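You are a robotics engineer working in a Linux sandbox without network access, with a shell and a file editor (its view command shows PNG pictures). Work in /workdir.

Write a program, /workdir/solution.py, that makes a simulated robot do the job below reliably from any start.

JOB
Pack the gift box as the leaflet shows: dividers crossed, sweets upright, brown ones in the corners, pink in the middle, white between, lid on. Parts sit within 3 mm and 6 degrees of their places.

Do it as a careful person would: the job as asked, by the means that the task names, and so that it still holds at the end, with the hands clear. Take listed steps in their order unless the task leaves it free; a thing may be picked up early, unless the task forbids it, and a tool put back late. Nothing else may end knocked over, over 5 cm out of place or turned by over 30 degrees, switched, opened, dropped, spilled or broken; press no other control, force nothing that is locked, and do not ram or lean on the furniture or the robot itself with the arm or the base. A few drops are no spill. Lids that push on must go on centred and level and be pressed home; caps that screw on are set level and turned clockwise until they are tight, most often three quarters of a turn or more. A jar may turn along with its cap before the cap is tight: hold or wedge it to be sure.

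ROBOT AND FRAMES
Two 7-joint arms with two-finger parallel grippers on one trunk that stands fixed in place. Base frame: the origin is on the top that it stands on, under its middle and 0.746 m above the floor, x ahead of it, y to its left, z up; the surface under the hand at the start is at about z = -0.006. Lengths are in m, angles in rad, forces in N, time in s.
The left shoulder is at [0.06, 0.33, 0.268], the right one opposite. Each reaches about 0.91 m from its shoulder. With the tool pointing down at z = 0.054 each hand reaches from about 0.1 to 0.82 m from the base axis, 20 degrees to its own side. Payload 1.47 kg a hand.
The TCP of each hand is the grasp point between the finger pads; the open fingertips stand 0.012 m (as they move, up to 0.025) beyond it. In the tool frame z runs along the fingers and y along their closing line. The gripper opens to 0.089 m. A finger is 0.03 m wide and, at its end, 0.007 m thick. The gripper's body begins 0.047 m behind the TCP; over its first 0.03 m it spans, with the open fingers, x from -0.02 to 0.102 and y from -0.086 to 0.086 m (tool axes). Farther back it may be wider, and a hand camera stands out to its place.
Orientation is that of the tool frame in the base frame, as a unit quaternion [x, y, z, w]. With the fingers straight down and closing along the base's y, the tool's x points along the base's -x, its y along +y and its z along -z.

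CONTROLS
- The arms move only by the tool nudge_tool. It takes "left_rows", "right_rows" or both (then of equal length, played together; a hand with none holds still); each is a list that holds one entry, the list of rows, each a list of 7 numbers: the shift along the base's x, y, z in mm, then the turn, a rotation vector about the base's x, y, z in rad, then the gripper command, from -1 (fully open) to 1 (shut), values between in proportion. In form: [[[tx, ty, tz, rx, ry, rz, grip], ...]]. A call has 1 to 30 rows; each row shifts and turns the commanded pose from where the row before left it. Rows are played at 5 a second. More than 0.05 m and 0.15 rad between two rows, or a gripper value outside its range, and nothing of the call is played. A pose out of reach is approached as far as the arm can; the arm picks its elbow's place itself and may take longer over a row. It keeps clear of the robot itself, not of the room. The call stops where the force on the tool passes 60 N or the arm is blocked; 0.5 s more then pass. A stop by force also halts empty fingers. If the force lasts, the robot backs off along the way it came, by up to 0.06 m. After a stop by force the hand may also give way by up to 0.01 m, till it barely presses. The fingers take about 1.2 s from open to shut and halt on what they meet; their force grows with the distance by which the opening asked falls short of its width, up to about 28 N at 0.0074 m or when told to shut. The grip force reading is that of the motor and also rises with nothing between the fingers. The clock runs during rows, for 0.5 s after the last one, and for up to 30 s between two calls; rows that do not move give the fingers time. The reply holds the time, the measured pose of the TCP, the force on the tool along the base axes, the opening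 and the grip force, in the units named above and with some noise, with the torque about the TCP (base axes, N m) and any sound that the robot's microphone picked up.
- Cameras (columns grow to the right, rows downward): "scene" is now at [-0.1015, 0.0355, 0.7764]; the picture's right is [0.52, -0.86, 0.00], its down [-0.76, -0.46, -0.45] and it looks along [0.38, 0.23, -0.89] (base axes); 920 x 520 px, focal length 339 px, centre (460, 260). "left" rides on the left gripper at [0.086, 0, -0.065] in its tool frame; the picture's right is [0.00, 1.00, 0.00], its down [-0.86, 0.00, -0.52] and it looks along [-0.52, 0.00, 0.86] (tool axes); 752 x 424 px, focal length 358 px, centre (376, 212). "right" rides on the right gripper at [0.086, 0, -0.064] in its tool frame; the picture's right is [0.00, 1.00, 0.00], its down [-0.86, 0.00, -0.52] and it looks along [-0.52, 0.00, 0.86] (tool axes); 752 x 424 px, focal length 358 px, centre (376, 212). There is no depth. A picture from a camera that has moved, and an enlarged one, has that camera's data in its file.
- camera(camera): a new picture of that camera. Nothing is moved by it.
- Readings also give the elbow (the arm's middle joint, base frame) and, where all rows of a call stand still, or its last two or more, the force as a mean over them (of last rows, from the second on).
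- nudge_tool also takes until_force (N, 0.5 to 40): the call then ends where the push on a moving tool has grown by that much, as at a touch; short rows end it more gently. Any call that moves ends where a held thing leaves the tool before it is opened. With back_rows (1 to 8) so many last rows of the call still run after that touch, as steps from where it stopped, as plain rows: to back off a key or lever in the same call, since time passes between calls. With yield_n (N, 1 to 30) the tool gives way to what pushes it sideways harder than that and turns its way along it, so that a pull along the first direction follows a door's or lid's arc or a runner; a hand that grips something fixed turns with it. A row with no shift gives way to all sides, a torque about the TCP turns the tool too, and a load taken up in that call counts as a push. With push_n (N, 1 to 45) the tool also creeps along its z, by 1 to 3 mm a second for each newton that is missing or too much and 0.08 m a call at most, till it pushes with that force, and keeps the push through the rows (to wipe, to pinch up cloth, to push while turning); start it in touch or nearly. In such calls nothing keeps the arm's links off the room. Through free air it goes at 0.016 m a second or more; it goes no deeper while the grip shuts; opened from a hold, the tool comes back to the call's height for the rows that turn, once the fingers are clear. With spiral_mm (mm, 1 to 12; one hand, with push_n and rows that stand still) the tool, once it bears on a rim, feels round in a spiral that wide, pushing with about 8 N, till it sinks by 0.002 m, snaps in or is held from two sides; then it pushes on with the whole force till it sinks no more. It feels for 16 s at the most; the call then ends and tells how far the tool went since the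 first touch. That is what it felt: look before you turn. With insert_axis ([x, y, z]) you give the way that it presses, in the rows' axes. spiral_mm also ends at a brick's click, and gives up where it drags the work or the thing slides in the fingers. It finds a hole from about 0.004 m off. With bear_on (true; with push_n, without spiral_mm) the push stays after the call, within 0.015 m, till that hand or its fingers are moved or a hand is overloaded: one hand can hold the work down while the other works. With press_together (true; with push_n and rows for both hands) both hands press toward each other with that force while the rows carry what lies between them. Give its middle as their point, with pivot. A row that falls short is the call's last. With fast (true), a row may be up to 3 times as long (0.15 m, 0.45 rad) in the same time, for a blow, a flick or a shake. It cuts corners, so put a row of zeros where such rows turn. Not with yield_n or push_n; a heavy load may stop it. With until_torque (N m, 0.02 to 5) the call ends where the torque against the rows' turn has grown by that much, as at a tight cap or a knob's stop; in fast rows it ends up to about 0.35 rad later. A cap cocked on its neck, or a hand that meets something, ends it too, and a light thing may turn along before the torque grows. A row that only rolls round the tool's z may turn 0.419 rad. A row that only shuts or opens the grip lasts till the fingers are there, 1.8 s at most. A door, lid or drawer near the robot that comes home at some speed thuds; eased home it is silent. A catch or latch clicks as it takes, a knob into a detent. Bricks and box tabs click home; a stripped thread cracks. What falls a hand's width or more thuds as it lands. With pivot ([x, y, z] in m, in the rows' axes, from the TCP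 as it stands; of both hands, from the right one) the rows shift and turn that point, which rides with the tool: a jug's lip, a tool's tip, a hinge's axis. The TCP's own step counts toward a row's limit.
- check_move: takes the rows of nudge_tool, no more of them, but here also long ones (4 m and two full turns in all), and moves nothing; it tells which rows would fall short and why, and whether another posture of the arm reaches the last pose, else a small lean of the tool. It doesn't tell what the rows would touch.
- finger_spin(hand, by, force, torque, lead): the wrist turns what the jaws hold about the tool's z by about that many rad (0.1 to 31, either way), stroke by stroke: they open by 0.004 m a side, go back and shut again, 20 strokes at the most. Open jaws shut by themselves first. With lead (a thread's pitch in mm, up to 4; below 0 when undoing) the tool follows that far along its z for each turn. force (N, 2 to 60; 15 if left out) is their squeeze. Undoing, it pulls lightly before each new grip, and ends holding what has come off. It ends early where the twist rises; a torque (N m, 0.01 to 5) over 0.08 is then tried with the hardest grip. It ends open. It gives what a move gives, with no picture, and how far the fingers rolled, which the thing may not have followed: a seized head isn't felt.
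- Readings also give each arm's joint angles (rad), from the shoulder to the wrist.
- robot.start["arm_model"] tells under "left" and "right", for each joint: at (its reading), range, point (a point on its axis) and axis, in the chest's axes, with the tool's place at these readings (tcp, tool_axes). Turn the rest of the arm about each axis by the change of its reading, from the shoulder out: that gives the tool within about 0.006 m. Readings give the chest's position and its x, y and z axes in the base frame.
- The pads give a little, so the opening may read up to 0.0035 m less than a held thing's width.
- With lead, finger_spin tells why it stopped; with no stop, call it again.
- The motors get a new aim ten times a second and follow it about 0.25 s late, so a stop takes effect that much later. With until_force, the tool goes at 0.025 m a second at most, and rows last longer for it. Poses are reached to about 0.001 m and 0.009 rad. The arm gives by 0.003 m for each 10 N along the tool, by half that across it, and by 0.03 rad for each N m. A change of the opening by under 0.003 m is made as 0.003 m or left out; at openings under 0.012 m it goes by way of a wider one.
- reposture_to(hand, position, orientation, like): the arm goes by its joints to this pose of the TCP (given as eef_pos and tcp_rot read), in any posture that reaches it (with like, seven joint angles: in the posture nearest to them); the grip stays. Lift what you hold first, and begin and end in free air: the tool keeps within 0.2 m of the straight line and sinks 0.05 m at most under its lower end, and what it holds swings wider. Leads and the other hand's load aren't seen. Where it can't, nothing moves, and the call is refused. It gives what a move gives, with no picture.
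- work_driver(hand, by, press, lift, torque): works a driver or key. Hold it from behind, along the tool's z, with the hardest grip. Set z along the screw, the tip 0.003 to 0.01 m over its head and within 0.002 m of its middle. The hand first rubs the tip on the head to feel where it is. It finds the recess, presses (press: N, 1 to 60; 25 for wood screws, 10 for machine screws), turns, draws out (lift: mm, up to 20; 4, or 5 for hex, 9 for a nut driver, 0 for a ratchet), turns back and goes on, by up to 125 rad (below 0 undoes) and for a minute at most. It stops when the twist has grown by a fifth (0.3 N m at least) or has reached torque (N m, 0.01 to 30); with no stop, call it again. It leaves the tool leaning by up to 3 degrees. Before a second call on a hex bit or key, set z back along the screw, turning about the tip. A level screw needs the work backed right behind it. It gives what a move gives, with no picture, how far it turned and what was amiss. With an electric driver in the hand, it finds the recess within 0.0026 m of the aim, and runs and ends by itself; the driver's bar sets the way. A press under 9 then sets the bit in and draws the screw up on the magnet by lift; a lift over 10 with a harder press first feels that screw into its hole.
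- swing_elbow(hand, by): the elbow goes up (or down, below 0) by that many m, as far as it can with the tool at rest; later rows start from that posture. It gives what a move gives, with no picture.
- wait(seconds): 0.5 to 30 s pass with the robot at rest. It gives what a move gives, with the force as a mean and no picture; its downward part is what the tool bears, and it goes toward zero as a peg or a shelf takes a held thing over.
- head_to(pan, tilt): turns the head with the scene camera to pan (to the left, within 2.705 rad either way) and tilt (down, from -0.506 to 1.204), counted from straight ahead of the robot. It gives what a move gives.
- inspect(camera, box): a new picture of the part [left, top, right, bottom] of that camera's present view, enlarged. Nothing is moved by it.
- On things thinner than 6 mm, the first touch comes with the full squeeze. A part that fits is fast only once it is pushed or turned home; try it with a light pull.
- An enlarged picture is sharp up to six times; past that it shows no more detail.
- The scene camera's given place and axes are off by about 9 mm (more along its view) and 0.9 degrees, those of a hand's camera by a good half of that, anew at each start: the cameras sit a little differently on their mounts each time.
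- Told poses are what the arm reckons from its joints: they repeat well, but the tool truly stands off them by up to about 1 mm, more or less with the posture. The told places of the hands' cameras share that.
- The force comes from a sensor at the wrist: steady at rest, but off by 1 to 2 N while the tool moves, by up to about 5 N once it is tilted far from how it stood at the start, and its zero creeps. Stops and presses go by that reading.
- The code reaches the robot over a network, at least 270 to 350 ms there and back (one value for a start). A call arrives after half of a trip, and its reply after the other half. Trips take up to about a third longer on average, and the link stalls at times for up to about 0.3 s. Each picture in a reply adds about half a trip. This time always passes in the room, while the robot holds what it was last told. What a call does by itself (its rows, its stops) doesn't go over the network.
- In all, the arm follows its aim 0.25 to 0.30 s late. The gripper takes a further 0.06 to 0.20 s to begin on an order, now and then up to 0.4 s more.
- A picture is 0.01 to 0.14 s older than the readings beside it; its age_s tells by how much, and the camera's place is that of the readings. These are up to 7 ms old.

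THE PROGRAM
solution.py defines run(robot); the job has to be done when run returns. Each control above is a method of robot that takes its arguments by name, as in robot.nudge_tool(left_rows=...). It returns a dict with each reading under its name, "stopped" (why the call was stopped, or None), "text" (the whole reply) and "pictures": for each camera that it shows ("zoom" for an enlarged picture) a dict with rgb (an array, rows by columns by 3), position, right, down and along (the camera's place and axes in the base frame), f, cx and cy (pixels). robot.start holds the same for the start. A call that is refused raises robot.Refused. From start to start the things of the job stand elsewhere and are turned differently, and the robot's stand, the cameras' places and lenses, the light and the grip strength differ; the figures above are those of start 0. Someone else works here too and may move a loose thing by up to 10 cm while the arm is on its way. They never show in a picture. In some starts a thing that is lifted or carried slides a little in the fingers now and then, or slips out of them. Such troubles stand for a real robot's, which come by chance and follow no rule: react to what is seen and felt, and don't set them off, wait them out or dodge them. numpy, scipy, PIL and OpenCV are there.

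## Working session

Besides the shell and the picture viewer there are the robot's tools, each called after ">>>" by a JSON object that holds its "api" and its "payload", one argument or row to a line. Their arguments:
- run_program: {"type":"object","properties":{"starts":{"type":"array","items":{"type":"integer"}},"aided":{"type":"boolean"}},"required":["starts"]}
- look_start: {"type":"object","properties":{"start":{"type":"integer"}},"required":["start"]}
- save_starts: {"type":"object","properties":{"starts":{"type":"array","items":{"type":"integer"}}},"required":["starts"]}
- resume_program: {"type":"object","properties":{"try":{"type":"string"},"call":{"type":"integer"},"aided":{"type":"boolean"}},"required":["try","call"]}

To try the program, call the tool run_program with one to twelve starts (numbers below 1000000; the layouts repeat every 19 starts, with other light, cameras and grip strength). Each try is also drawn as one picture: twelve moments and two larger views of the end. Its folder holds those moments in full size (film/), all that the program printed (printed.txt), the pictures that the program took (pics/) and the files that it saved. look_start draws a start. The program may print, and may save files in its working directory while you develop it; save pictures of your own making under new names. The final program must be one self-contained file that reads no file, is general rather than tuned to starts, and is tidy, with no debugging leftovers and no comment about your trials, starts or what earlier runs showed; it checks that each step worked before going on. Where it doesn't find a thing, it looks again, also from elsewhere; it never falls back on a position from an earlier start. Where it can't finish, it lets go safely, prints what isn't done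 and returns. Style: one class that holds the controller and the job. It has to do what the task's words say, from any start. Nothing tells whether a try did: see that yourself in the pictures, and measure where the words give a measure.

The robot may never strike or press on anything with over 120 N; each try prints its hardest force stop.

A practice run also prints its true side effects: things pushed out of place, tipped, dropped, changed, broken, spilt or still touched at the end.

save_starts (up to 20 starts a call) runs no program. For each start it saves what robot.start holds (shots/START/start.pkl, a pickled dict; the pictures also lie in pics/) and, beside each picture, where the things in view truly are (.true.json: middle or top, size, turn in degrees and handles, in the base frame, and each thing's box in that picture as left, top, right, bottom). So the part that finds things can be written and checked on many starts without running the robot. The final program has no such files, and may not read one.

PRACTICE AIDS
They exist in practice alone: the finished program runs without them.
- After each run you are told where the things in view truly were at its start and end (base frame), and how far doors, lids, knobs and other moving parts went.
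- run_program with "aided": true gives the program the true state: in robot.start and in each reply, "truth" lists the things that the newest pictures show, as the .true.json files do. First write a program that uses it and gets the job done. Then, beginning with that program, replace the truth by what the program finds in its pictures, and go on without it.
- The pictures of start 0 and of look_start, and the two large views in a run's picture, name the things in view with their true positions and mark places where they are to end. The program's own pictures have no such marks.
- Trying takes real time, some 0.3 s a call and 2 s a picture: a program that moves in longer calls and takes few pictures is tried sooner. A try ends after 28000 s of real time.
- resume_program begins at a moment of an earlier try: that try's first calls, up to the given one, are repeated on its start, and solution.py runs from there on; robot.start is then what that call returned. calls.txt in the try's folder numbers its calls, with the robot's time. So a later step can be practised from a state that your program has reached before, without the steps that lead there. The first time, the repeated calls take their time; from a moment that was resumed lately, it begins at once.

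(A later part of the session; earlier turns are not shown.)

```bash
cd /workdir && sed -n 620,1130p solution.py
```

```text
# ---------------------------------------------------------------- sweets that may have fallen

GRAIN = 1.5 * MM
# The ways a sweet may lie, with its axis spread evenly from straight up to straight down.
LIES = [pose_of(yaw=wrapped(2.4 * k), pitch=np.arccos(up)) for k, up in enumerate(np.linspace(1, -1, 300))]
AXES = np.array([placed(lie, [0, 0, 1]) for lie in LIES])
# A sweet does not stay half tipped unless it leans on something.
LIE_ODDS = np.array([0.04 if lie[4] < 0.26 else -0.12 * (lie[4] < 1.19) for lie in LIES])


@cache
def sweet_drawings():
    """Where a sweet that is seen from above shows its ball and where its cup, for each lie."""
    def rings(*sizes):
        return [[radius * np.cos(a), radius * np.sin(a), z] for radius, z in sizes for a in np.arange(0, 6.3, 0.2)]

    parts = [rings(*((BALL * np.cos(a), BALL * np.sin(a)) for a in np.arange(-0.1, 1.6, 0.2))),
             rings((CUP_RIM, -RIM_BELOW), (CUP_FOOT, -FOOT_BELOW))]
    drawings = []
    for lie in LIES:
        image = np.zeros((145, 145, 2), np.float32)
        for part in (1, 0) if lie[4] < QUARTER else (0, 1):
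            points = placed(lie, parts[part])
            pixels = 72 + 5 * points[:, 1::-1] / GRAIN / (1 - points[:, 2:] / 0.16)
            cv2.fillConvexPoly(image, cv2.convexHull(pixels.round().astype(np.int32)), (1 - part, part))
        drawings.append(cv2.resize(image, (29, 29), interpolation=cv2.INTER_AREA))
    return np.reshape(drawings, (len(LIES), -1, 2)).T.copy()


def likeness(view, centres):
    """How well an enlarged view bears out a sweet, for each kind, centre and lie."""
    middle = centres.mean(0)
    sight = eye(view) - middle
    facing = pose_of(*middle, np.arctan2(sight[1], sight[0]), np.arccos(unit(sight)[2]))
    grid = np.stack(np.mgrid[-137.5:138, -137.5:138, :1], -1)[:, :, 0]
    pixels = project(view, placed(facing, grid * GRAIN / 4))
    rgb = sample(cv2.GaussianBlur(view.rgb, (0, 0), 1.0), pixels)
    rough, rgb = flecked(rgb), cv2.blur(rgb, (3, 3))

    def rated(fitting, drawings):
        votes = cv2.resize((2 * fitting - 1) * in_sight(view, pixels), (69, 69), interpolation=cv2.INTER_AREA)
        return sliding_window_view(votes.astype(np.float32), (29, 29)).reshape(41 * 41, -1) @ drawings

    balls, cups = sweet_drawings()
    scores = np.array([rated(model.colour(rgb) * (rough + model.distinct * (1 - rough)), balls)
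                       for model in SWEETS.values()])
    scores += rated(brown(rgb) * (1 - 0.4 * rough), cups)
    local = within(facing, centres)
    shifts = (local[:, :2] / (1 - local[:, 2:] / np.linalg.norm(sight)) / GRAIN).round().clip(-20, 20)
    lies = (AXES @ turned(*facing[3:]) @ AXES.T).argmax(1)
    return scores[:, :, lies][:, (shifts.astype(int) + 20) @ [41, 1]] / (balls + cups)[:, 0].sum()


def recognise(views, spot):
    """The kind and the pose of the sweet that the first of some enlarged views shows at a spot, or None."""
    steps = np.mgrid[-12:13:1.5, -12:13:1.5, -8:27:1.5].reshape(3, -1).T * MM
    for _ in range(2):
        ray = eye(views[0]) - spot[:3]
        centres = spot[:3] + steps * [1, 1, 0] + steps[:, 2:] * ray / ray[2]
        scores = np.mean([likeness(view, centres) for view in views], axis=0) + LIE_ODDS
        kind, centre, lie = np.unravel_index(scores.argmax(), scores.shape)
        if abs(steps[centre, :2]).max() < 10 * MM:
            break
        spot = spot + pose_of(*steps[centre, :2])
    sweet = SimpleNamespace(kind=list(SWEETS)[kind], pose=LIES[lie] + pose_of(*centres[centre]),
                            upright=LIES[lie][4] < 0.75, share=scores.max())
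    if sweet.upright:
        sweet.pose, _ = fit(views, SWEETS[sweet.kind], pose_of(*centres[centre]), [3 * MM] * 3 + [0] * 3, 3 * MM)
    return sweet if sweet.share > 0.2 else None


def sweet_spots(view, area, z):
    """Where in the area there seem to be sweets, upright or not."""
    spots = [sweet.pose for sweet in find_sweets(view, area, z)]
    top = top_view(view, area, z, 2 * MM)
    colour = ((brown(top.rgb) + pink(top.rgb)) * top.covered).astype(np.float32)
    blobs = cv2.GaussianBlur(colour, (0, 0), 3.5) - 0.7 * cv2.GaussianBlur(colour, (0, 0), 12)
    others = [pose_of(*top.points[at]) for at in summits(blobs, 16, 12, 0.35)]
    return spots + [other for other in others if all(apart(other, spot) > 0.025 for spot in spots)]


# ---------------------------------------------------------------- dividers that have fallen

CORNERS = np.array(list(product((-1, 1), repeat=3)))


def blot(image, view, pose, half):
    """Clears the part of a view's map that a block covers."""
    pixels = project(view, placed(pose, CORNERS * half))
    cv2.fillConvexPoly(image, cv2.convexHull(pixels.round().astype(np.int32)), 0)


def covered_votes(views, maps, poses):
    """For each of many poses, the sum of the votes that a divider would cover in the views."""
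    turns = Rotation.from_euler("ZYX", poses[:, 3:]).as_matrix()
    face = np.mgrid[-1:1:17j, :1, -0.95:0.95:5j].reshape(3, -1).T * DIVIDER_HALF
    points, sums = poses[:, None, :3] + face @ turns.transpose(0, 2, 1), []
    for view, votes in zip(views, maps):
        sight = np.einsum("ni,nij->nj", eye(view) - poses[:, :3], turns)
        size = abs(sight) @ [0, 1, 0.2] / np.linalg.norm(sight, axis=1) ** 3
        sums.append(size * sample(votes, project(view, points)).mean(1))
    sums = np.sort(sums, axis=0)
    return sums[-2:].sum(0) + sums[:-2].clip(0).sum(0)


def most_golden_pose(views, maps, points):
    """The divider's pose that covers the most votes, bred from lines through pairs of golden points."""
    random = np.random.default_rng(0)
    first, second = random.choice(points, (2, 3000))
    way = unit(second - first)
    poses = np.c_[(first + second) / 2, np.arctan2(way[:, 1], way[:, 0]), -np.arcsin(way[:, 2]),
                  random.uniform(-QUARTER, QUARTER, len(way))]
    for scatter in np.geomspace(1, 0.05, 24):
        best = poses[np.argsort(-covered_votes(views, maps, poses))[:40]]
        steps = random.normal(size=(40, 40, 6)) * [0.008, 0.008, 0.008, 0.1, 0.15, 0.8] * scatter
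        poses = np.r_[best, (best + steps * random.uniform(0, 1, (40, 40, 1))).reshape(-1, 6)]
    return poses[0]


def any_dividers(views, area, table, known):
    """The poses of the dividers that two or more views show in an area, however they lie, but for known ones."""
    maps = [((2 * gold(view.rgb) - 1) * view.clear).astype(np.float32) for view in views]
    points = np.mgrid[-1:1:100j, -1:1:100j, 0:1:30j].reshape(3, -1).T * [area[2], area[2], 0.08] + [*area[:2], table]
    for _ in range(6):
        for view, votes in zip(views, maps):
            for pose in known:
                blot(votes, view, pose, DIVIDER_HALF + 1.5 * MM)
        golden = [in_sight(SimpleNamespace(clear=votes), project(view, points)) for view, votes in zip(views, maps)]
        points = points[np.sum(golden, axis=0) >= 2]
        if len(points) < 30:
            return
        pose = most_golden_pose(views, [cv2.GaussianBlur(votes, (0, 0), 2) for votes in maps], points)
        pose, _ = fit(views, DIVIDER, pose, [5 * MM] * 3 + [0.05, 0.1, 0.3], 3 * MM)
        if any(np.linalg.norm((pose - other)[:3]) < 1 * MM for other in known):
            return
        known = known + [pose]
        yield pose, sorted(support(view, DIVIDER, pose) for view in views)[-2]


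# ---------------------------------------------------------------- the robot and the job

SIDE = {"left": 1, "right": -1}
OTHER = {"left": "right", "right": "left"}
SHOULDER = {"left": np.array([0.06, 0.33]), "right": np.array([0.06, -0.33])}
OPEN = 88.8 * MM
# A hand's pose is that of its nearly shut fingertips: z up the fingers, the camera toward -x.
FINGER = 24.8 * MM
TRAVEL_HEIGHT = 75 * MM
ATTEMPTS = 10

# The first two dividers have their slots up, the other two cross them.
SLOTS = ([pose_of(way * CELL / 2, 0, BOX_FLOOR + DIVIDER_HALF[2], QUARTER) for way in (1, -1)]
         + [pose_of(0, way * CELL / 2, BOX_FLOOR + DIVIDER_HALF[2]) for way in (-1, 1)])
CELLS = {(0, 0): "pink",
         (0, 1): "white", (1, 0): "white", (-1, 0): "white", (0, -1): "white",
         (1, 1): "brown", (-1, 1): "brown", (1, -1): "brown", (-1, -1): "brown"}
# Grips are (cost, the hand's pose in the thing's frame). Those on a divider fit between the crossing ones.
FACE_GRIPS = [(abs(along) * 50 + abs(lean) * 8,
               pose_of(along, 0, (8 * abs(lean) if along else 20 * abs(lean) - 7) * MM, pitch=lean))
              for along in (0, -CELL, CELL) for lean in (0, -0.25, 0.25, 0.5)]
EDGE_GRIPS = [(cost, pose_of(along * MM, 0, -9 * MM)) for cost, along in enumerate((-15, 0, -30, -60, -45))]
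BOW_GRIPS = [(abs(lean) * 8 + yaw * 2, pose_of(z=LID_TOP + (2 + 15 * abs(lean)) * MM, yaw=yaw, pitch=lean))
             for yaw in (0, np.pi / 4) for lean in (0, -0.25, 0.25)]
DIVIDERS_TOP = BOX_FLOOR + 2 * DIVIDER_HALF[2]
# The fingers are too thick for a cell, so they stay just over the dividers.
OVER_DIVIDERS = DIVIDERS_TOP + 1.5 * MM
# How far below its middle an upright sweet and a fallen one are held.
CUP_DEPTH, BALL_DEPTH = 11.5 * MM, 5.5 * MM
# The openings that hold a sweet by its cup and draw it by its top, and how far off its place it may be left.
FIRM = SimpleNamespace(hold=27 * MM, draw=21 * MM, slack=1.4 * MM)
SOFT = SimpleNamespace(hold=25.2 * MM, draw=22.5 * MM, slack=1.6 * MM)
HANDLING = {"pink": SOFT, "white": FIRM, "brown": FIRM}
OUT_OF_CORNER = 9 * MM
MOST_LEAN = 0.87
MOST_SLIDE = 19 * MM
LID_DEPTH = 16 * MM
NUDGES = [np.array(way) * size * MM for size in (0.7, 1.5)
          for way in ((0, 0), (0, 1), (0, -1), (1, 0), (-1, 0), (1, 1), (-1, -1), (1, -1), (-1, 1))]
NUDGES += [np.array([along, 0]) * MM for along in (3, -3, 4.5, -4.5)]


def need(condition, trouble):
    if not condition:
        raise RuntimeError(trouble)


def place_in(cell):
    """A sweet's pose in the box, with x pointing outward."""
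    return pose_of(cell[0] * CELL, cell[1] * CELL, BOX_FLOOR + FOOT_BELOW, np.arctan2(cell[1], cell[0]))


def lid_gap(pose):
    """How far the worst side of a lid, given in the box's frame, is from being home."""
    sides = placed(pose, np.array([[1, 0, 0], [-1, 0, 0], [0, 1, 0], [0, -1, 0]]) * LID_HALF)
    return abs(sides[:, 2] - BOX_TOP + LID_DEPTH).max()


def alike(thing, turns):
    """The poses of a thing that looks alike in so many turns."""
    return [joined(thing, pose_of(yaw=2 * np.pi * turn / turns)) for turn in range(turns)]


def nearest_turn(thing, turns, other):
    """Of those poses, the one that is turned most like another."""
    return min(alike(thing, turns), key=lambda pose: abs(wrapped(pose[3] - other[3])))


def ways_round(thing, turns, grips, places, wide):
    """The ways to bring such a thing to one of some places in the box's frame, with the fingers this wide open."""
    return [SimpleNamespace(thing=pose, turns=turns, grip=grip, cost=cost, place=place, wide=wide)
            for pose, (cost, grip), place in product(alike(thing, turns), grips, places)]


def crowding(pose, opening, obstacles):
    """How far, in mm all told, some balls (x, y, z, radius) reach into the room that the fingers take."""
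    x, y, z = within(pose, obstacles[:, :3]).T / MM
    gaps = np.array([[abs(x) - half, abs(abs(y) - (opening / MM + thickness) / 2) - thickness / 2, start - z]
                     for half, thickness, start in ((15.5, 7, 0), (9, 14, 7.7))])
    return (obstacles[:, 3] / MM - np.linalg.norm(gaps.clip(0), axis=1)).clip(0).sum()


class BoxPacker:
    """Drives the robot through the leaflet's steps, checking each and repeating what failed."""

    def __init__(self, robot):
        self.robot = robot
        self.readings = dict(robot.start)
        self.jaw = dict.fromkeys(SIDE, OPEN)
        self.aim = {}
        for hand, side in SIDE.items():
            pose = self.hand_pose(hand)
            wound = self.bearing(hand, pose) + side * (np.pi + self.readings[hand + "_joint angles"][6])
            pose[3] = wound + wrapped(pose[3] - wound)
            self.aim[hand] = pose
        self.parked = set()
        self.lens = {}
        self.searches = {}
        self.table = -5 * MM
        self.box = None
        self.box_lost = True
        self.load = None
        self.dividers_in = 0
        self.rack_place = None
        self.height_error = {}
        self.packed = set()
        self.in_doubt = None
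        self.vacated = []
        self.bumps = []
        self.lid_place = None
        self.lid_on = False
        self.mishap = False
        self.spilt = False

    # ------------------------------------------------------------ moving

    def hand_pose(self, hand):
        turn = Rotation.from_quat(self.readings[hand + "_tcp_rot"]) * Rotation.from_euler("Y", np.pi)
        return np.r_[self.readings[hand + "_eef_pos"] - turn.apply([0, 0, FINGER]), turn.as_euler("ZYX")]

    def opening(self, hand):
        return self.readings[hand + "_opening"]

    def grips(self, hand):
        return self.readings[hand + "_grasp_force"] > 0.8 and self.opening(hand) > 1 * MM

    @staticmethod
    def bearing(hand, pose):
        return np.arctan2(pose[1] - SHOULDER[hand][1], pose[0] - SHOULDER[hand][0])

    def twist(self, hand, pose):
        """How far the wrist is from one end of its range, which spans nearly a full turn."""
        return SIDE[hand] * (pose[3] - self.bearing(hand, pose)) % (2 * np.pi)

    def unwound(self, hand, pose):
        """The same pose, with its yaw counted so that the wrist stays in its range on the way."""
        return np.r_[pose[:3], self.bearing(hand, pose) + SIDE[hand] * self.twist(hand, pose), pose[4:]]

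    def grip_command(self, hand):
        return float(np.clip(1 - 2 * self.jaw[hand] / OPEN, -1, 1))

    def rows(self, hand, start, goal, stride, turn=0.14):
        """Rows that lead from one pose to another, straight but for bows round the trunk and the arms' feet."""
        def steps(count):
            poses = np.linspace(start, goal, count + 1)
            gone = np.linspace(0, apart(start, goal), count + 1)
            for centre, room in ((SHOULDER[OTHER[hand]], 0.22), (np.zeros(2), 0.26), (SHOULDER[hand], 0.28)):
                radii = np.linalg.norm(poses[:, :2] - centre, axis=1)
                least = np.minimum(radii[0] + 10 * gone ** 2, radii[-1] + 10 * gone[::-1] ** 2).clip(0, room)
                poses[:, :2] += unit(poses[:, :2] - centre) * (least - radii).clip(0)[:, None]
            turns = Rotation.from_euler("ZYX", poses[:, 3:])
            points = poses[:, :3] + turns.apply([0, 0, FINGER])
            return np.diff(points, axis=0), (turns[1:] * turns[:-1].inv()).as_rotvec()

        length, angle = (40 * np.linalg.norm(part, axis=1).max() for part in steps(40))
        shifts, turns = steps(int(max(length / stride, angle / turn)) + 1)
        return [step + [self.grip_command(hand)] for step in np.c_[shifts / MM, turns].tolist()]

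    def play(self, hand, rows, rest=2, **options):
        """Plays the rows and `rest` still ones. Returns why they were stopped, or ''."""
        rows = rows + [[0.0] * 6 + [self.grip_command(hand)]] * rest
        for first in range(0, len(rows), 30):
            self.readings.update(self.robot.nudge_tool(**{hand + "_rows": [rows[first:first + 30]]}, **options))
            if self.readings["stopped"]:
                return self.readings["stopped"]
        return ""

    def drive(self, hand, goal, stride, unwind=False, **options):
        """Moves a hand toward a pose, starting over where the arm fell short. True if it got there."""
        self.parked.discard(hand)
        for _ in range(3):
            start = self.aim[hand]
            goal = np.r_[goal[:3], start[3] + wrapped(goal[3] - start[3]), goal[4:]]
            goal = self.unwound(hand, goal) if unwind else goal
            stopped = self.play(hand, self.rows(hand, start, goal, stride), **options)
            pose = self.hand_pose(hand)
            miss = joined(inverse(goal), pose)
            if not stopped and abs(miss[:3]).max() < 2 * MM and abs(miss[3:]).max() < 0.02:
                self.aim[hand] = goal
                return True
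            self.aim[hand] = self.unwound(hand, pose)
            if "left the tool" in stopped:
                self.play(hand, [])
                need(self.load is None or self.grips(hand), "it slipped out of the fingers")
            elif stopped or np.linalg.norm(self.readings[hand + "_ft_force"]) > 8:
                break
        return False

    def move(self, hand, goal, stride=0.035, **options):
        need(self.drive(hand, goal, stride, **options), "the hand did not get where it should")

    def feel(self, hand, goal, force=3.0):
        """Moves slowly toward a pose. True if the hand touched something on the way."""
        return not self.drive(hand, goal, 2 * MM, until_force=force)

    def settle(self, hand, goal):
        """Moves to a pose and corrects what the arm lands beside it."""
        self.move(hand, goal, stride=0.015)
        for _ in range(3):
            error = self.hand_pose(hand)[:3] - goal[:3]
            if abs(error).max() < 0.45 * MM:
                break
            self.aim[hand] = self.aim[hand] + pose_of(*(0.7 * error))
            self.move(hand, goal)

    def set_jaw(self, hand, opening):
        self.jaw[hand] = opening
        if self.play(hand, [], rest=3):
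            self.play(hand, [], rest=3)
            self.aim[hand] = self.unwound(hand, self.hand_pose(hand))

    def rise(self, hand, height=TRAVEL_HEIGHT):
        missing = self.table + height - self.aim[hand][2]
        if missing > 2 * MM:
            self.move(hand, raised(self.aim[hand], missing), stride=0.012)

    def travel(self, hand, goal, roughly=False):
        """Goes to or over a pose, above the things on the table and with the other arm out of the way."""
        self.park(OTHER[hand])
        height = TRAVEL_HEIGHT + BOX_TOP * (self.lid_place is not None)
        self.rise(hand, height)
        over = raised(goal, max(0.0, self.table + height - goal[2]))
        need(self.drive(hand, over, 0.035, unwind=True) or roughly, "the hand did not get where it should")

    def park(self, hand):
        if hand not in self.parked:
            side = SIDE[hand]
            self.drive(hand, raised(self.aim[hand], max(0.0, 0.125 - self.aim[hand][2])), 0.015)
            if not self.drive(hand, pose_of(0.18, side * 0.64, 0.2, side * 2.0), 0.035, unwind=True):
                self.untangle(hand)
                raise RuntimeError("the arm did not get out of the way")
            self.parked.add(hand)

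    def untangle(self, hand):
        """Brings an arm back to the posture that it began in."""
        start = self.robot.start
        self.readings.update(self.robot.reposture_to(
            hand=hand, position=list(start[hand + "_eef_pos"]), orientation=list(start[hand + "_tcp_rot"]),
            like=list(start[hand + "_joint angles"])))
        self.aim[hand] = self.unwound(hand, self.hand_pose(hand))

    # ------------------------------------------------------------ planning

    def can_reach(self, hand, poses):
        self.park(OTHER[hand])
        route = [self.aim[hand]]
        for pose in poses:
            pose = self.unwound(hand, pose)
            route += [raised(pose, 0.06), pose, raised(pose, 0.06)]
        rows = [row for leg in zip(route, route[1:]) for row in self.rows(hand, *leg, 0.15, 0.6)]
        return "every row is in reach" in self.robot.check_move(**{hand + "_rows": [rows]})["text"]

    def strain(self, hand, pose):
        """How awkward a pose is: near the wrist's stop or an arm's foot, far out, or facing the robot."""
        margin = np.pi - abs(self.twist(hand, pose) - np.pi)
        distance = apart(placed(pose, [0, 0, 0.15]), SHOULDER[hand])
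        if margin < 0.25 or not 0.15 < distance < 0.72:
            return np.inf
        return (ramp(margin, 0.7, 0.25) + distance + 1.5 * (distance < 0.21) + 2 * ramp(distance, 0.21, 0.15)
                + 8 * ramp(apart(pose, SHOULDER[OTHER[hand]]), 0.14, 0.09)
                + 0.2 * abs(wrapped(pose[3])) + 2 * ramp(abs(wrapped(pose[3])), 1.9, 2.8))

    def choose(self, ways, neighbours=(), roughly=False):
        """The easiest way that is in reach, with the hand for it."""
        obstacles, options = self.obstacles(neighbours), []
        for hand, way in product(SIDE, ways):
            poses = [joined(way.thing, way.grip), joined(self.box, way.place, way.grip)]
            cost = way.cost + sum(self.strain(hand, pose) for pose in poses)
            cost += 0.2 * abs(wrapped(poses[0][3] - poses[1][3])) + crowding(poses[0], way.wide, obstacles)
            cost += 0.3 if hand in self.parked else 0.1 * (abs(wrapped(poses[0][3] - self.aim[hand][3])) > 0.2)
            if cost < np.inf:
                options.append((cost, poses, SimpleNamespace(hand=hand, **vars(way))))
        need(options, "it is out of reach")
        best = min(options, key=lambda option: option[0])[2]
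        options.sort(key=lambda option: option[0] + 3 * (option[2].hand != best.hand))
        plan = next((plan for _, poses, plan in options[:80] if self.can_reach(plan.hand, poses)), None)
        need(plan or roughly, "it is out of reach")
        return plan or best

    def obstacles(self, sweets):
        """The box's rim and guides, what the fingers lately met and some sweets, as balls (x, y, z, radius)."""
        wall = np.array([[73.5, y, 38, 2.5] for y in range(-72, 73, 6)] + [[71, y, 27, 5] for y in (-24, 24)]) * MM
        walls = [np.c_[placed(self.box + pose_of(yaw=k * QUARTER), wall[:, :3]), wall[:, 3]] for k in range(4)]
        return np.vstack(walls + self.bumps + [[*pose[:3], CUP_RIM + 3 * MM] for pose in sweets])

    def square_to_box(self, hand):
        """The easiest yaw, in the box's frame, in which a hand stands square to the box."""
        return min((0, SIDE[hand] * QUARTER), key=lambda turn: self.strain(hand, self.box + pose_of(yaw=turn)))

    def in_box(self, pose):
        return abs(within(self.box, pose[:3])[:2]).max() < BOX_OUTER

    # ------------------------------------------------------------ looking

    def look(self, hand):
        picture = self.robot.camera(camera=hand)["pictures"][hand]
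        view = make_view(picture, self.lens.get(hand, np.zeros(7)))
        if hand in self.lens:
            hide_fingers(view, self.hand_pose(hand), self.opening(hand))
        return view

    def head_view(self, side):
        """An enlarged view of one half of the table, with the arms out of the way."""
        for hand in SIDE:
            self.park(hand)
        camera = self.robot.start["pictures"]["scene"]
        middle = np.array([camera["cx"] - SIDE[side] * 0.27 * camera["f"], camera["cy"]])
        half = np.array([0.42, 0.237]) * camera["f"]
        part = np.r_[middle - half, middle + half].astype(int).tolist()
        return make_view(self.robot.inspect(camera="scene", box=part)["pictures"]["zoom"], np.zeros(7))

    def sightings(self, side, search):
        """What a search finds in one view of the table after another: from the head, then from the hands."""
        hands = (side, OTHER[side])
        for hand in hands:
            yield from search(self.head_view(hand))
        for hand, y in product(hands, (0.24, 0.44, 0.04)):
            self.jaw[hand] = OPEN
            self.park(OTHER[hand])
            self.rise(hand, 0.13)
            self.travel(hand, pose_of(0.28, SIDE[hand] * y, 0.22, SIDE[hand] * QUARTER, 0.3))
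            yield from search(self.look(hand))

    def look_at(self, spot, height=TRAVEL_HEIGHT, unlike=()):
        """Brings a camera over a spot, facing another way than in the views `unlike`. Returns the hand and its view."""
        hands = sorted(SIDE, key=lambda hand: abs(apart(spot, SHOULDER[hand]) - 0.42) + 0.1 * (hand in self.parked))
        stands = []
        for hand, twist in product(hands, (2.4, 1.9, 0.6, 3.9)):
            yaw = self.bearing(hand, spot) + SIDE[hand] * twist
            stands.append((hand, joined(pose_of(*spot[:2], self.table + height, yaw), pose_of(-15 * MM))))
        stands.sort(key=lambda stand: sum(abs(wrapped(stand[1][3] - heading(view))) < 1.1 for view in unlike))
        hand, pose = next(((hand, pose) for hand, pose in stands if self.can_reach(hand, [pose])), stands[0])
        self.jaw[hand] = OPEN
        self.travel(hand, pose, roughly=True)
        return hand, self.look(hand)

    def enlarged(self, hand, view, spot):
        half = (view.centre + 0.5) / 3
        middle = project(view, spot[:3]).clip(half, 5 * half)
        part = np.r_[middle - half, middle + half].astype(int).tolist()
        return balanced_like(view, make_view(self.robot.inspect(camera=hand, box=part)["pictures"]["zoom"], view.lens))

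    def find(self, name, side, search):
        """The next sighting of a kind of thing. When the sightings run out, the search begins anew."""
        found = next(self.searches[name], None) if name in self.searches else None
        if found is None:
            self.searches[name] = self.sightings(side, search)
            found = next(self.searches[name], None)
        need(found is not None, f"no {name} is to be seen")
        return found

    def squares(self, view, area, model):
        pose = find_square(view, area, self.table, model)
        return [] if pose is None else [pose]

    def note_box(self, pose):
        """Keeps the box's pose, with its sides numbered as before."""
        before = 0.0 if self.box is None else self.box[3]
        self.box = pose_of(*pose[:2], self.table, before + wrapped(pose[3] - before, QUARTER))

    def find_box(self):
        self.note_box(self.find("box", "left", lambda view: self.squares(view, TABLE_AREA, BOX)))
        self.box_lost = False

    def measure_box(self, view):
        """Updates the box's pose from a close view. False if the view does not show it."""
        guesses = [self.box] + self.squares(view, (*self.box[:2], 0.22), BOX)
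        guesses = [pose_of(*guess[:2], self.table, guess[3]) for guess in guesses]
        pose, share = best_fit(view, BOX, guesses, [5 * MM, 5 * MM, 0.5 * MM, 0.05, 0, 0], 4 * MM)
        if share > 0.35:
            self.note_box(pose)
            self.searches.pop("box", None)
```

```bash
cd /workdir && sed -n 1130,1656p solution.py
```

```text
            self.searches.pop("box", None)
        self.box_lost = share <= 0.35
        return not self.box_lost

    def see_box(self, hand):
        """A view from a hand, in which the box has been measured."""
        view = self.look(hand)
        need(self.measure_box(view), "the box is not where it was seen")
        return view

    def calibrate(self, hand):
        """Finds how a hand's camera sits, from views of the empty box and of the fingers over its floor."""
        self.jaw[hand] = 60 * MM
        yaw, views, poses = self.square_to_box(hand), [], []
        for offset in ((0.02, 0.04, 0.15), (0, -0.025, 0.085)):
            self.travel(hand, joined(self.box, pose_of(yaw=yaw), pose_of(*offset)))
            views.append(self.look(hand))
            poses.append(find_square(views[-1], (*self.box[:2], 0.25), self.table, BOX))
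            self.box_lost = poses[-1] is None
            need(not self.box_lost, "the box is not where it was seen")
            self.note_box(poses[-1])
        need(apart(*poses) < 8 * MM, "the box moved")
        inside = joined(self.box, pose_of(z=18 * MM, yaw=yaw))
        self.travel(hand, inside)
        need(not self.feel(hand, inside), "something is in the box")
        views.append(self.look(hand))
        fingers = joined(self.hand_pose(hand), pose_of(z=3.9 * MM))
        lens, box, agreed = fit_lens(views, poses[-1], fingers, self.opening(hand))
        need(agreed, "the views of the box do not agree")
        self.lens[hand], self.table = lens, box[2]
        self.note_box(box)

    # ------------------------------------------------------------ picking and placing

    def approach(self, thing, search, ways, neighbours=()):
        """Hovers over a thing until a fresh look finds it right under the hand. Returns the plan for it."""
        for look in range(5):
            plan = self.choose(ways(thing), neighbours, roughly=look == 0)
            self.jaw[plan.hand] = plan.wide if look > 0 else OPEN
            self.travel(plan.hand, joined(plan.thing, plan.grip), roughly=look == 0)
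            found = search(self.look(plan.hand), thing[:2])
            need(found, "it is not where it was seen")
            thing = min(found, key=lambda pose: apart(pose, plan.thing))
            if look > 0 and apart(thing, plan.thing) < 3 * MM:
                plan.thing = nearest_turn(thing, plan.turns, plan.thing)
                return plan
        raise RuntimeError("it does not keep still")

    def take(self, plan, clearance, opening, leeway=0.0):
        """Lowers the open fingers round a thing, feeling for the last stretch, closes them and lifts it."""
        hand, goal = plan.hand, joined(plan.thing, plan.grip)
        self.settle(hand, raised(goal, clearance))
        touched = self.feel(hand, goal)
        tips = placed(self.hand_pose(hand), [[0, way * (plan.wide / 2 + 3 * MM), 0] for way in (-1, 1)])
        self.bumps += [[*tip, 3 * MM] for tip in tips]
        need(not touched or self.hand_pose(hand)[2] < goal[2] + leeway, "the fingers met something")
        if touched:
            self.drive(hand, raised(self.aim[hand], -1 * MM), 4 * MM)
        self.set_jaw(hand, opening)
        self.load = plan
        need(self.grips(hand), "the fingers closed on nothing")
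        plan.held = joined(inverse(self.hand_pose(hand)), plan.thing)
        plan.held[1] = 0
        self.move(hand, raised(self.aim[hand], 15 * MM), stride=4 * MM)
        self.bumps = []

    def let_go(self, hand, opening):
        self.load = None
        self.set_jaw(hand, opening)

    def seat(self, plan):
        """The hand's pose that brings the held thing to its place."""
        return joined(self.box, plan.place, inverse(plan.held))

    def line_up(self, plan, heights):
        """Lowers a held thing toward its place in stages, looking at the box before each."""
        hand, stage = plan.hand, 0
        self.travel(hand, self.seat(plan))
        for _ in range(len(heights) + 5):
            need(self.grips(hand), "it slipped out of the fingers")
            before = self.seat(plan)
            if not self.measure_box(self.look(hand)):
                self.rise(hand, 0.15)
                self.see_box(hand)
            goal = self.seat(plan)
            if apart(goal, before) + BOX_OUTER * abs(wrapped(goal[3] - before[3])) > 4 * MM:
                self.travel(hand, goal)
                stage = 0
            else:
                need(stage == 0 or not self.feel(hand, raised(goal, heights[stage])), "it met something")
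                self.settle(hand, raised(goal, heights[stage]))
                stage += 1
            if stage == len(heights):
                return
        raise RuntimeError("it does not keep still")

    def lower_in(self, hand, seat):
        """Lowers by feel; where it catches, lifts a little and tries beside it. Returns how far it stays short."""
        def press(force):
            self.feel(hand, np.r_[self.aim[hand][:2], seat[2] - 5 * MM, seat[3:]], force)
            return self.hand_pose(hand)[2] - seat[2]

        for x, y in NUDGES[1:] + NUDGES[:1]:
            short = press(2.5)
            if 1.5 * MM < short < 6.5 * MM:
                short = press(9.0)
            if short < 4.5 * MM:
                return short
            self.move(hand, raised(self.aim[hand], 2.5 * MM))
            self.settle(hand, raised(seat, short + 2 * MM) + pose_of(*turned(seat[3]) @ [x, y, 0]))
        return press(2.5)

    def recover(self):
        """Sets down what a hand still holds, where it was taken from, and lifts both hands clear."""
        plan, self.load = self.load, None
        if plan is not None:
            self.searches.clear()
            self.mishap = True
            if self.grips(plan.hand):
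                goal = joined(plan.thing, inverse(plan.held))
                self.travel(plan.hand, goal)
                self.settle(plan.hand, raised(goal, 25 * MM))
                self.lower_in(plan.hand, goal)
            self.set_jaw(plan.hand, plan.wide)
        for hand in SIDE:
            self.rise(hand)

    # ------------------------------------------------------------ dividers

    def loose_dividers(self, view, area, spread, slots_up):
        z = self.table + DIVIDER_IN_RACK
        found = [np.r_[pose[:2], z, pose[3:]] for pose in find_dividers(view, area, z, spread)
                 if apart(pose, self.box) > BOX_OUTER and (notch_depth(view, pose) > 0.14) == slots_up]
        return sorted(found, key=lambda pose: -pose[0])

    def pack_divider(self, number):
        slots_up, places = number < 2, [SLOTS[number], SLOTS[number] + pose_of(yaw=np.pi)]
        fallen = self.fallen_divider(slots_up) if self.mishap and self.rack_place is not None else None
        plan = self.take_from_rack(slots_up, places) if fallen is None else self.pick_up_divider(fallen, places)
        hand = plan.hand
        plan.held[[3, 5]] = 0
        view = seen_from(self.hand_pose(hand), self.look(hand))
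        plan.held, _ = fit([view], DIVIDER, slid_to_corners(view, plan.held, 3 * MM),
                           [2 * MM, 0.5 * MM, 0, 0.01, 0, 0], 1.2 * MM)
        self.line_up(plan, [BOX_TOP - BOX_FLOOR + MOST_SLIDE] * 2)
        need(self.lower_in(hand, self.seat(plan)) < MOST_SLIDE, "it does not go into its guides")
        self.let_go(hand, 14 * MM)
        self.rise(hand)
        self.press_divider(hand, plan.place[3])
        self.dividers_in += 1

    def take_from_rack(self, slots_up, places):
        divider = self.find(f"divider with its slots {'up' if slots_up else 'down'}", "left",
                            lambda view: self.loose_dividers(view, TABLE_AREA, LEVEL, slots_up))
        plan = self.approach(divider, lambda view, near: self.loose_dividers(view, (*near, 0.14), SLIDING, slots_up),
                             lambda pose: ways_round(pose, 2, FACE_GRIPS, places, 20 * MM))
        self.rack_place = plan.thing
        self.take(plan, 18 * MM - plan.grip[2], 0)
        return plan

    def press_divider(self, hand, yaw=None):
        """Presses on the dividers that run one way, to feel that they are down and how high the hand reads them."""
        top = pose_of(z=DIVIDERS_TOP - 1 * MM, yaw=self.square_to_box(hand) if yaw is None else yaw)
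        self.jaw[hand] = 41 * MM
        self.travel(hand, joined(self.box, top))
        self.see_box(hand)
        goal = joined(self.box, top)
        self.travel(hand, goal)
        self.settle(hand, raised(goal, 20 * MM))
        self.feel(hand, raised(goal, -6 * MM))
        error = self.hand_pose(hand)[2] - goal[2]
        need(abs(error) < 3.5 * MM, "a divider does not stand as high as it should")
        self.height_error[hand] = error

    # ------------------------------------------------------------ dividers that have fallen

    def strays(self, spot, count):
        """So many views of a spot, and the dividers there that stand neither in the rack nor in their guides."""
        def in_rack(pose):
            level = abs(turned(*pose[3:])[2, 2]) > 0.997 and abs(pose[2] - self.table - DIVIDER_IN_RACK) < 7 * MM
            return level and not self.in_box(pose)

        views = []
        for _ in range(count):
            views.append(self.look_at(spot, 0.14, unlike=views)[1])
        known = [joined(self.box, slot) for slot in SLOTS[:self.dividers_in]]
        found = any_dividers(views, (*spot[:2], 0.14), self.table, known)
        return views, sorted((item for item in found if not in_rack(item[0])), key=lambda item: -item[1])

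    def fallen_divider(self, slots_up):
        """A divider that lies between the rack and the box, with its z toward the edge that belongs on top."""
        for part in (0.5, 0, 1):
            for glimpse, share in self.strays(self.rack_place + part * (self.box - self.rack_place), 2)[1]:
                views, found = self.strays(glimpse, 3) if share > 0.4 else ([], [])
                for sides in [(pose, joined(pose, pose_of(roll=np.pi))) for pose, share in found if share > 0.62]:
                    pose = sorted(sides, key=lambda side: sum(notch_depth(view, side) for view in views))[slots_up]
                    if abs(wrapped(pose[5])) < 3.0:
                        return pose
        return None

    def pick_up_divider(self, pose, places):
        """Takes a fallen divider by its faces if it still stands, else by its edges. Returns the plan for it."""
        upright, standing = pose_of(*pose[:5]), abs(wrapped(pose[5])) < np.pi / 4
        plan = self.choose(ways_round(upright, 2, FACE_GRIPS if standing else EDGE_GRIPS, places,
                                      (20 + 10 * abs(np.sin(pose[5]))) * MM))
        self.jaw[plan.hand] = plan.wide
        self.travel(plan.hand, raised(joined(plan.thing, plan.grip), 0.06))
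        self.take(plan, 30 * MM, *((0, 3 * MM) if standing else (20 * MM, 13 * MM)))
        self.rise(plan.hand, 0.13)
        return plan if standing else self.hand_over(plan, joined(inverse(plan.thing), pose), places)

    def hand_over(self, plan, lie, places):
        """Passes a divider that is held by its edges to the other hand, which takes it by its faces."""
        giver, taker = plan.hand, OTHER[plan.hand]
        top_side = np.sign(placed(lie, [0, 0, 1])[1])
        offer = joined(pose_of(0.36, 0, 0.3, roll=-SIDE[giver] * np.pi / 4),
                       pose_of(yaw=np.pi * (top_side == SIDE[giver])))
        divider = joined(offer, pose_of(roll=-top_side * QUARTER), pose_of(yaw=np.pi))
        grip = FACE_GRIPS[0][1] if plan.grip[0] < -50 * MM else pose_of(-CELL)
        self.move(giver, joined(offer, inverse(plan.held)), unwind=True)
        self.jaw[taker] = 24 * MM
        self.move(taker, joined(divider, grip, pose_of(z=0.06)), unwind=True)
        self.move(taker, joined(divider, grip), stride=6 * MM)
        self.set_jaw(taker, 0)
        need(self.grips(taker), "the other hand closed on nothing")
        self.let_go(giver, 34 * MM)
        place = min(places, key=lambda place: self.strain(taker, joined(self.box, place, grip)))
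        self.load = SimpleNamespace(hand=taker, thing=self.rack_place, held=inverse(grip), place=place, wide=20 * MM)
        self.move(giver, joined(self.aim[giver], pose_of(z=0.08)), stride=0.01)
        return self.load

    # ------------------------------------------------------------ sweets

    def tray_level(self):
        """The height of the middle of a sweet on the tray."""
        return self.table + TRAY_FLOOR + FOOT_BELOW

    def loose_sweets(self, view, area, z, kind):
        return [pose_of(*sweet.pose[:2], z) for sweet in find_sweets(view, area, z)
                if sweet.kind == kind and sweet.share > 0.66 and apart(sweet.pose, self.box) > 0.088]

    def next_sweet(self, kind):
        """An upright sweet of a kind and its neighbours. After a mishap, none is taken to be upright unseen."""
        def search(view):
            spots = sweet_spots(view, TABLE_AREA, z)[::-1] if self.spilt else []
            return self.loose_sweets(view, TABLE_AREA, z, kind) + [spot for spot in spots if not self.in_box(spot)]

        z = self.tray_level()
        if not self.spilt:
            return self.find(f"{kind} sweet", "right", search), []
        for spot in self.sightings("right", search):
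            sweet = self.stand_up(spot)
            if sweet and sweet.kind == kind:
                return sweet.pose, sweet.neighbours
        raise RuntimeError(f"no {kind} sweet is to be seen")

    def pack_sweet(self, cell):
        kind, handling = CELLS[cell], HANDLING[CELLS[cell]]
        grips = [(0, pose_of(-OUT_OF_CORNER * all(cell), 0, -CUP_DEPTH, yaw)) for yaw in (0, np.pi)]
        sweet, neighbours = self.next_sweet(kind)
        plan = self.approach(sweet, lambda view, near: self.loose_sweets(view, (*near, 0.055), sweet[2], kind),
                             lambda pose: ways_round(pose, 12, grips, [place_in(cell)], 44 * MM), neighbours)
        hand, self.in_doubt = plan.hand, cell
        self.vacated.append(plan.thing)
        self.take(plan, 18 * MM + CUP_DEPTH, handling.hold)
        plan.held[4:] = 0
        drop = OVER_DIVIDERS + self.height_error[hand] + plan.held[2] - plan.place[2]
        self.line_up(plan, (drop + 20 * MM, drop))
        for opening in (35 * MM, 24.5 * MM, 32 * MM):
            self.let_go(hand, opening)
        self.rise(hand)
        view = self.look(hand)
        self.measure_box(view)
        self.centre_sweet(cell, self.offset(cell, hand, view))
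        self.in_doubt = None

    def offset(self, cell, hand, view):
        """How far a sweet stands from the middle of its cell, along the box's axes. Infinite if it is not seen."""
        place = place_in(cell)
        if CELLS[cell] == "brown":
            close = self.enlarged(hand, view, joined(self.box, place))
            pose, plainness = slid_to_brown(seen_from(self.box, close), place)
            seen = plainness > 0.2
        else:
            pose, share = fit([seen_from(self.box, view)], SWEETS[CELLS[cell]], place, [5 * MM, 5 * MM, 0, 0, 0, 0])
            seen = share > 0.5
        return (pose - place)[:2] if seen else np.full(2, np.inf)

    def centre_sweet(self, cell, offset):
        """Counts a cell as packed once its sweet stands in the middle, drawing it there by its top if need be."""
        slack = 2 * MM if cell in self.packed else HANDLING[CELLS[cell]].slack
        self.packed.discard(cell)
        if np.linalg.norm(offset) > slack:
            place, self.in_doubt = place_in(cell), cell
            sweet = self.examine(joined(self.box, place))
            need(sweet and sweet.upright and sweet.kind == CELLS[cell], "it does not stand in its cell")
            if not any(cell):
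                place[3] = np.arctan2(*within(self.box, sweet.pose[:3])[1::-1]) + QUARTER
            back, wide = (OUT_OF_CORNER + 1.5 * MM, 29.5 * MM) if all(cell) else (0, 32 * MM)
            grips = [(0, pose_of(-back, 0, OVER_DIVIDERS - place[2], yaw)) for yaw in (0, np.pi)]
            self.draw_to_middle(cell, self.choose(ways_round(joined(self.box, place), 1, grips, [place], wide)))
        self.packed.add(cell)

    def draw_to_middle(self, cell, plan):
        """Pinches a sweet above the dividers and moves it over. In a corner the fingers have little room."""
        hand, handling, room = plan.hand, HANDLING[CELLS[cell]], (2 if all(cell) else 7) * MM
        grip = raised(plan.grip, self.height_error[hand])
        self.jaw[hand] = plan.wide
        for draws in range(4):
            self.travel(hand, joined(self.box, plan.place, grip))
            offset = self.offset(cell, hand, self.see_box(hand))
            need(np.isfinite(offset).all(), "it does not stand in its cell")
            if np.linalg.norm(offset) < handling.slack + 0.25 * MM * (draws - 1):
                return
            outward, across, _ = np.r_[offset, 0] @ turned(plan.place[3])
            start, end = (joined(self.box, plan.place, pose_of(min(x, 0), y), grip)
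                          for x, y in ((outward, np.clip(across, -room, room)), (-outward, 0)))
            self.settle(hand, raised(start, 16 * MM))
            self.feel(hand, start)
            need(self.hand_pose(hand)[2] < start[2] + 1.5 * MM, "the fingers met something")
            self.set_jaw(hand, handling.draw)
            self.settle(hand, raised(end, 1 * MM))
            self.set_jaw(hand, plan.wide)
        raise RuntimeError("it does not stay in the middle of its cell")

    # ------------------------------------------------------------ sweets that have fallen

    def cell_at(self, spot):
        return next((cell for cell in CELLS if apart(spot, joined(self.box, place_in(cell))) < 14 * MM), None)

    def check_sweets(self):
        """Takes out of the box what has fallen into it, and centres the sweets that were pushed aside."""
        _, view = self.look_at(self.box, 0.12)
        need(self.measure_box(view), "the box is not where it was seen")
        spots = [joined(self.box, place_in(self.in_doubt))] if self.in_doubt else []
        for spot in sweet_spots(view, (*self.box[:2], 0.12), self.tray_level()) + spots:
            if self.in_box(spot) and self.cell_at(spot) not in self.packed:
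                self.stand_up(spot)
        hand, view = self.look_at(self.box, 0.12)
        need(self.measure_box(view), "the box is not where it was seen")
        for cell, offset in [(cell, self.offset(cell, hand, view)) for cell in sorted(self.packed)]:
            self.centre_sweet(cell, offset)
        self.in_doubt = None

    def examine(self, spot):
        """The sweet nearest a spot, as enlarged views from two sides show it, with its neighbours. Or None."""
        hand, view = self.look_at(spot)
        spots = sweet_spots(view, (*spot[:2], 0.11), self.tray_level())
        spot = min((other for other in spots if apart(other, spot) < 0.035),
                   key=lambda other: apart(other, spot), default=spot)
        first = self.enlarged(hand, view, spot)
        sweet = recognise([first, self.enlarged(*self.look_at(spot, unlike=[view]), spot)], spot)
        if sweet:
            sweet.neighbours = [other for other in spots if other is not spot and apart(other, sweet.pose) > 0.024]
        return sweet

    def stand_up(self, spot):
        """Sees to it that the loose sweet at a spot stands upright and out of the box. Returns it, or None."""
        sweet, berth = self.examine(spot), None
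        cell = sweet and self.cell_at(sweet.pose)
        if cell and sweet.upright and sweet.kind == CELLS[cell]:
            self.packed.add(cell)
        if sweet is None or cell in self.packed:
            return None
        for _ in range(7):
            if sweet.upright and not self.in_box(sweet.pose):
                return sweet
            berth = self.free_spot(sweet) if berth is None else berth
            self.shift_sweet(sweet, berth)
            sweet = self.examine(berth)
            need(sweet, "it is not where it was set down")
        raise RuntimeError("it does not stand up")

    def free_spot(self, sweet):
        """A place that a sweet was taken from and where no other one lies now."""
        for spot in reversed(self.vacated):
            others = sweet_spots(self.look_at(spot)[1], (*spot[:2], 0.08), self.tray_level())
            if all(apart(other, spot) > 0.048 or apart(other, sweet.pose) < 0.024 for other in others):
                return spot
        return self.vacated[-1] if self.in_box(sweet.pose) and self.vacated else sweet.pose

    def shift_sweet(self, sweet, spot):
        """Takes a sweet however it lies and sets it down at a spot, as nearly upright as the hand can lean."""
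        lowest = self.table + (DIVIDERS_TOP - 0.7 * MM) * self.in_box(sweet.pose)
        height = max(-BALL_DEPTH, lowest - sweet.pose[2])
        width = 2 * np.sqrt(BALL ** 2 - np.clip(height, 0, 9 * MM) ** 2)
        obstacles, picks = self.obstacles(sweet.neighbours), []
        for turn, back, wide in product(range(24), (-11, -5, 0, 5, 11), (width + 15 * MM, width + 8 * MM)):
            thing = pose_of(*sweet.pose[:3], self.box[3] + turn * np.pi / 12)
            grip = pose_of(-back * MM, 0, height)
            axis = within(thing, placed(sweet.pose, [0, 0, 1]))
            lean = np.clip(wrapped(np.arctan2(-axis[0], axis[2]) - 1) + 1, 0, MOST_LEAN * (back >= 0))
            cost = 4 * np.arccos(min((turned(0, lean) @ axis)[2], 1)) + abs(back - 5 * lean) / 6 - 140 * wide
            picks.append((cost + 2 * crowding(joined(thing, grip), wide, obstacles), thing, grip, lean, wide))
        ways = []
        for cost, thing, grip, lean, wide in sorted(picks, key=lambda pick: pick[0])[:12]:
            places = [joined(inverse(self.box), pose_of(*spot[:3], k * np.pi / 4, lean)) for k in range(8)]
            ways += ways_round(thing, 1, [(cost, grip)], places, wide)
        plan = self.choose(ways)
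        hand = plan.hand
        plan.thing = raised(plan.thing, self.height_error[hand])
        self.jaw[hand] = plan.wide
        self.travel(hand, joined(plan.thing, plan.grip))
        self.take(plan, 26 * MM, width - 4 * MM, 2 * MM)
        self.travel(hand, self.seat(plan))
        self.move(hand, raised(self.seat(plan), 35 * MM))
        self.feel(hand, raised(self.seat(plan), -5 * MM), 2)
        self.let_go(hand, 44 * MM)
        self.rise(hand)

    # ------------------------------------------------------------ lid

    def lids(self, view, area):
        if self.lid_place is None:
            return [pose_of(*pose[:2], self.table, pose[3]) for pose in self.squares(view, area, LID)
                    if not self.in_box(pose)]
        pose = find_fallen_lid(view, area, self.table)
        return [] if pose is None else [pose]

    def measure_lid(self, plan):
        plan.held, share = best_fit(seen_from(self.hand_pose(plan.hand), self.look(plan.hand)), LID,
                                    [raised(plan.held, -slide * MM) for slide in (0, 7, 14)],
                                    [5 * MM, 5 * MM, 3 * MM, 0.1, 0.05, 0.05], 8 * MM)
        need(share > 0.5, "it is not in the fingers")

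    def press_lid(self, plan, nudge):
        """Sets the lid level on the box and presses it down, no harder than it takes. True if it went home."""
        hand = plan.hand
        for height in (10 * MM, 3 * MM):
            self.measure_lid(plan)
            self.settle(hand, raised(self.seat(plan), LID_DEPTH + height) + pose_of(*nudge))
        goal = raised(self.aim[hand], -LID_DEPTH - 20 * MM)
        for force in (4, 12, 30):
            self.feel(hand, goal, force)
            self.measure_lid(plan)
            gap = lid_gap(joined(inverse(self.box), self.hand_pose(hand), plan.held))
            if not 1.5 * MM < gap < LID_DEPTH - 4 * MM:
                break
        return gap < 2 * MM

    def put_lid(self):
        def ways(pose):
            return ways_round(pose, 4, BOW_GRIPS, alike(pose_of(z=BOX_TOP - LID_DEPTH), 4), 60 * MM)

        lid = self.find("lid", "left", lambda view: self.lids(view, TABLE_AREA))
        clear_of_box = self.lid_place is None or apart(lid, self.box) > 0.19
        if clear_of_box:
            self.check_sweets()
            # The held lid will hide the box, so the hand for it looks at the box now.
            plan = self.choose(ways(lid), roughly=True)
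            self.travel(plan.hand, raised(joined(self.box, plan.place, plan.grip), 0.05), roughly=True)
            self.see_box(plan.hand)
        plan = self.approach(lid, lambda view, near: self.lids(view, (*near, 0.22)), ways)
        hand = plan.hand
        self.lid_place = plan.thing if self.lid_place is None else self.lid_place
        self.take(plan, 22 * MM, 30 * MM)
        plan.thing = nearest_turn(self.lid_place, 4, plan.thing)
        need(clear_of_box, "it lay against the box")
        for nudge in NUDGES[:5]:
            self.travel(hand, self.seat(plan))
            if self.press_lid(plan, 1.7 * nudge):
                break
        else:
            raise RuntimeError("it does not go home")
        self.let_go(hand, 60 * MM)
        self.rise(hand, 0.14)
        pose, share = fit([seen_from(self.box, self.look(hand))], LID, plan.place, [5 * MM] * 3 + [0.05] * 3)
        need(share > 0.5 and lid_gap(pose) < 3 * MM, "it does not stay on")
        self.lid_on = True

    # ------------------------------------------------------------ the job

    def pending(self):
        """The steps that are still to do, in their order: (name, action, arguments)."""
        steps = [(f"check of the {hand} camera", self.calibrate, (hand,))
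                 for hand in ("right", "left") if hand not in self.lens]
        steps += [(f"divider {number + 1}", self.pack_divider, (number,))
                  for number in range(self.dividers_in, len(SLOTS))]
        steps += [(f"check of the dividers by the {hand} hand", self.press_divider, (hand,))
                  for hand in SIDE if hand not in self.height_error]
        steps += [("check of the sweets", self.check_sweets, ())] * bool(self.in_doubt)
        steps += [(f"{kind} sweet {cell}", self.pack_sweet, (cell,))
                  for cell, kind in CELLS.items() if cell not in self.packed]
        return steps + [("lid", self.put_lid, ())] * (not self.lid_on)

    def trouble_with(self, action, *arguments):
        """Does something. Returns what went wrong, or None."""
        try:
            action(*arguments)
        except (RuntimeError, ValueError, cv2.error, self.robot.Refused) as trouble:
            return str(trouble)
        return None

    def attempt(self, action, arguments):
        """Tries a step once, and frees the hands if it fails. Returns what went wrong, or None."""
        trouble = self.trouble_with(self.find_box) if self.box_lost else None
        trouble = trouble or self.trouble_with(action, *arguments)
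        if trouble:
            self.trouble_with(self.recover)
        return trouble

    def begin(self):
        self.robot.head_to(pan=0.0, tilt=1.1)
        for hand in SIDE:
            self.drive(hand, np.r_[0.35, self.aim[hand][1], 0.28, self.aim[hand][3:]], 0.035)

    def work(self):
        failures = Counter()
        while steps := self.pending():
            name, action, arguments = steps[0]
            trouble = self.attempt(action, arguments)
            failures[name] += bool(trouble)
            self.mishap = bool(trouble) and (self.mishap or failures[name] > 1)
            if self.mishap and action == self.pack_sweet:
                self.in_doubt = arguments[0]
            self.spilt |= bool(self.in_doubt)
            if failures[name] == ATTEMPTS:
                print(f"Not done: {name} ({trouble})", *(later[0] for later in steps[1:]), sep=", ")
                break
        for hand in SIDE:
            self.trouble_with(self.park, hand)


def run(robot):
    packer = BoxPacker(robot)
    packer.begin()
    packer.work()
```

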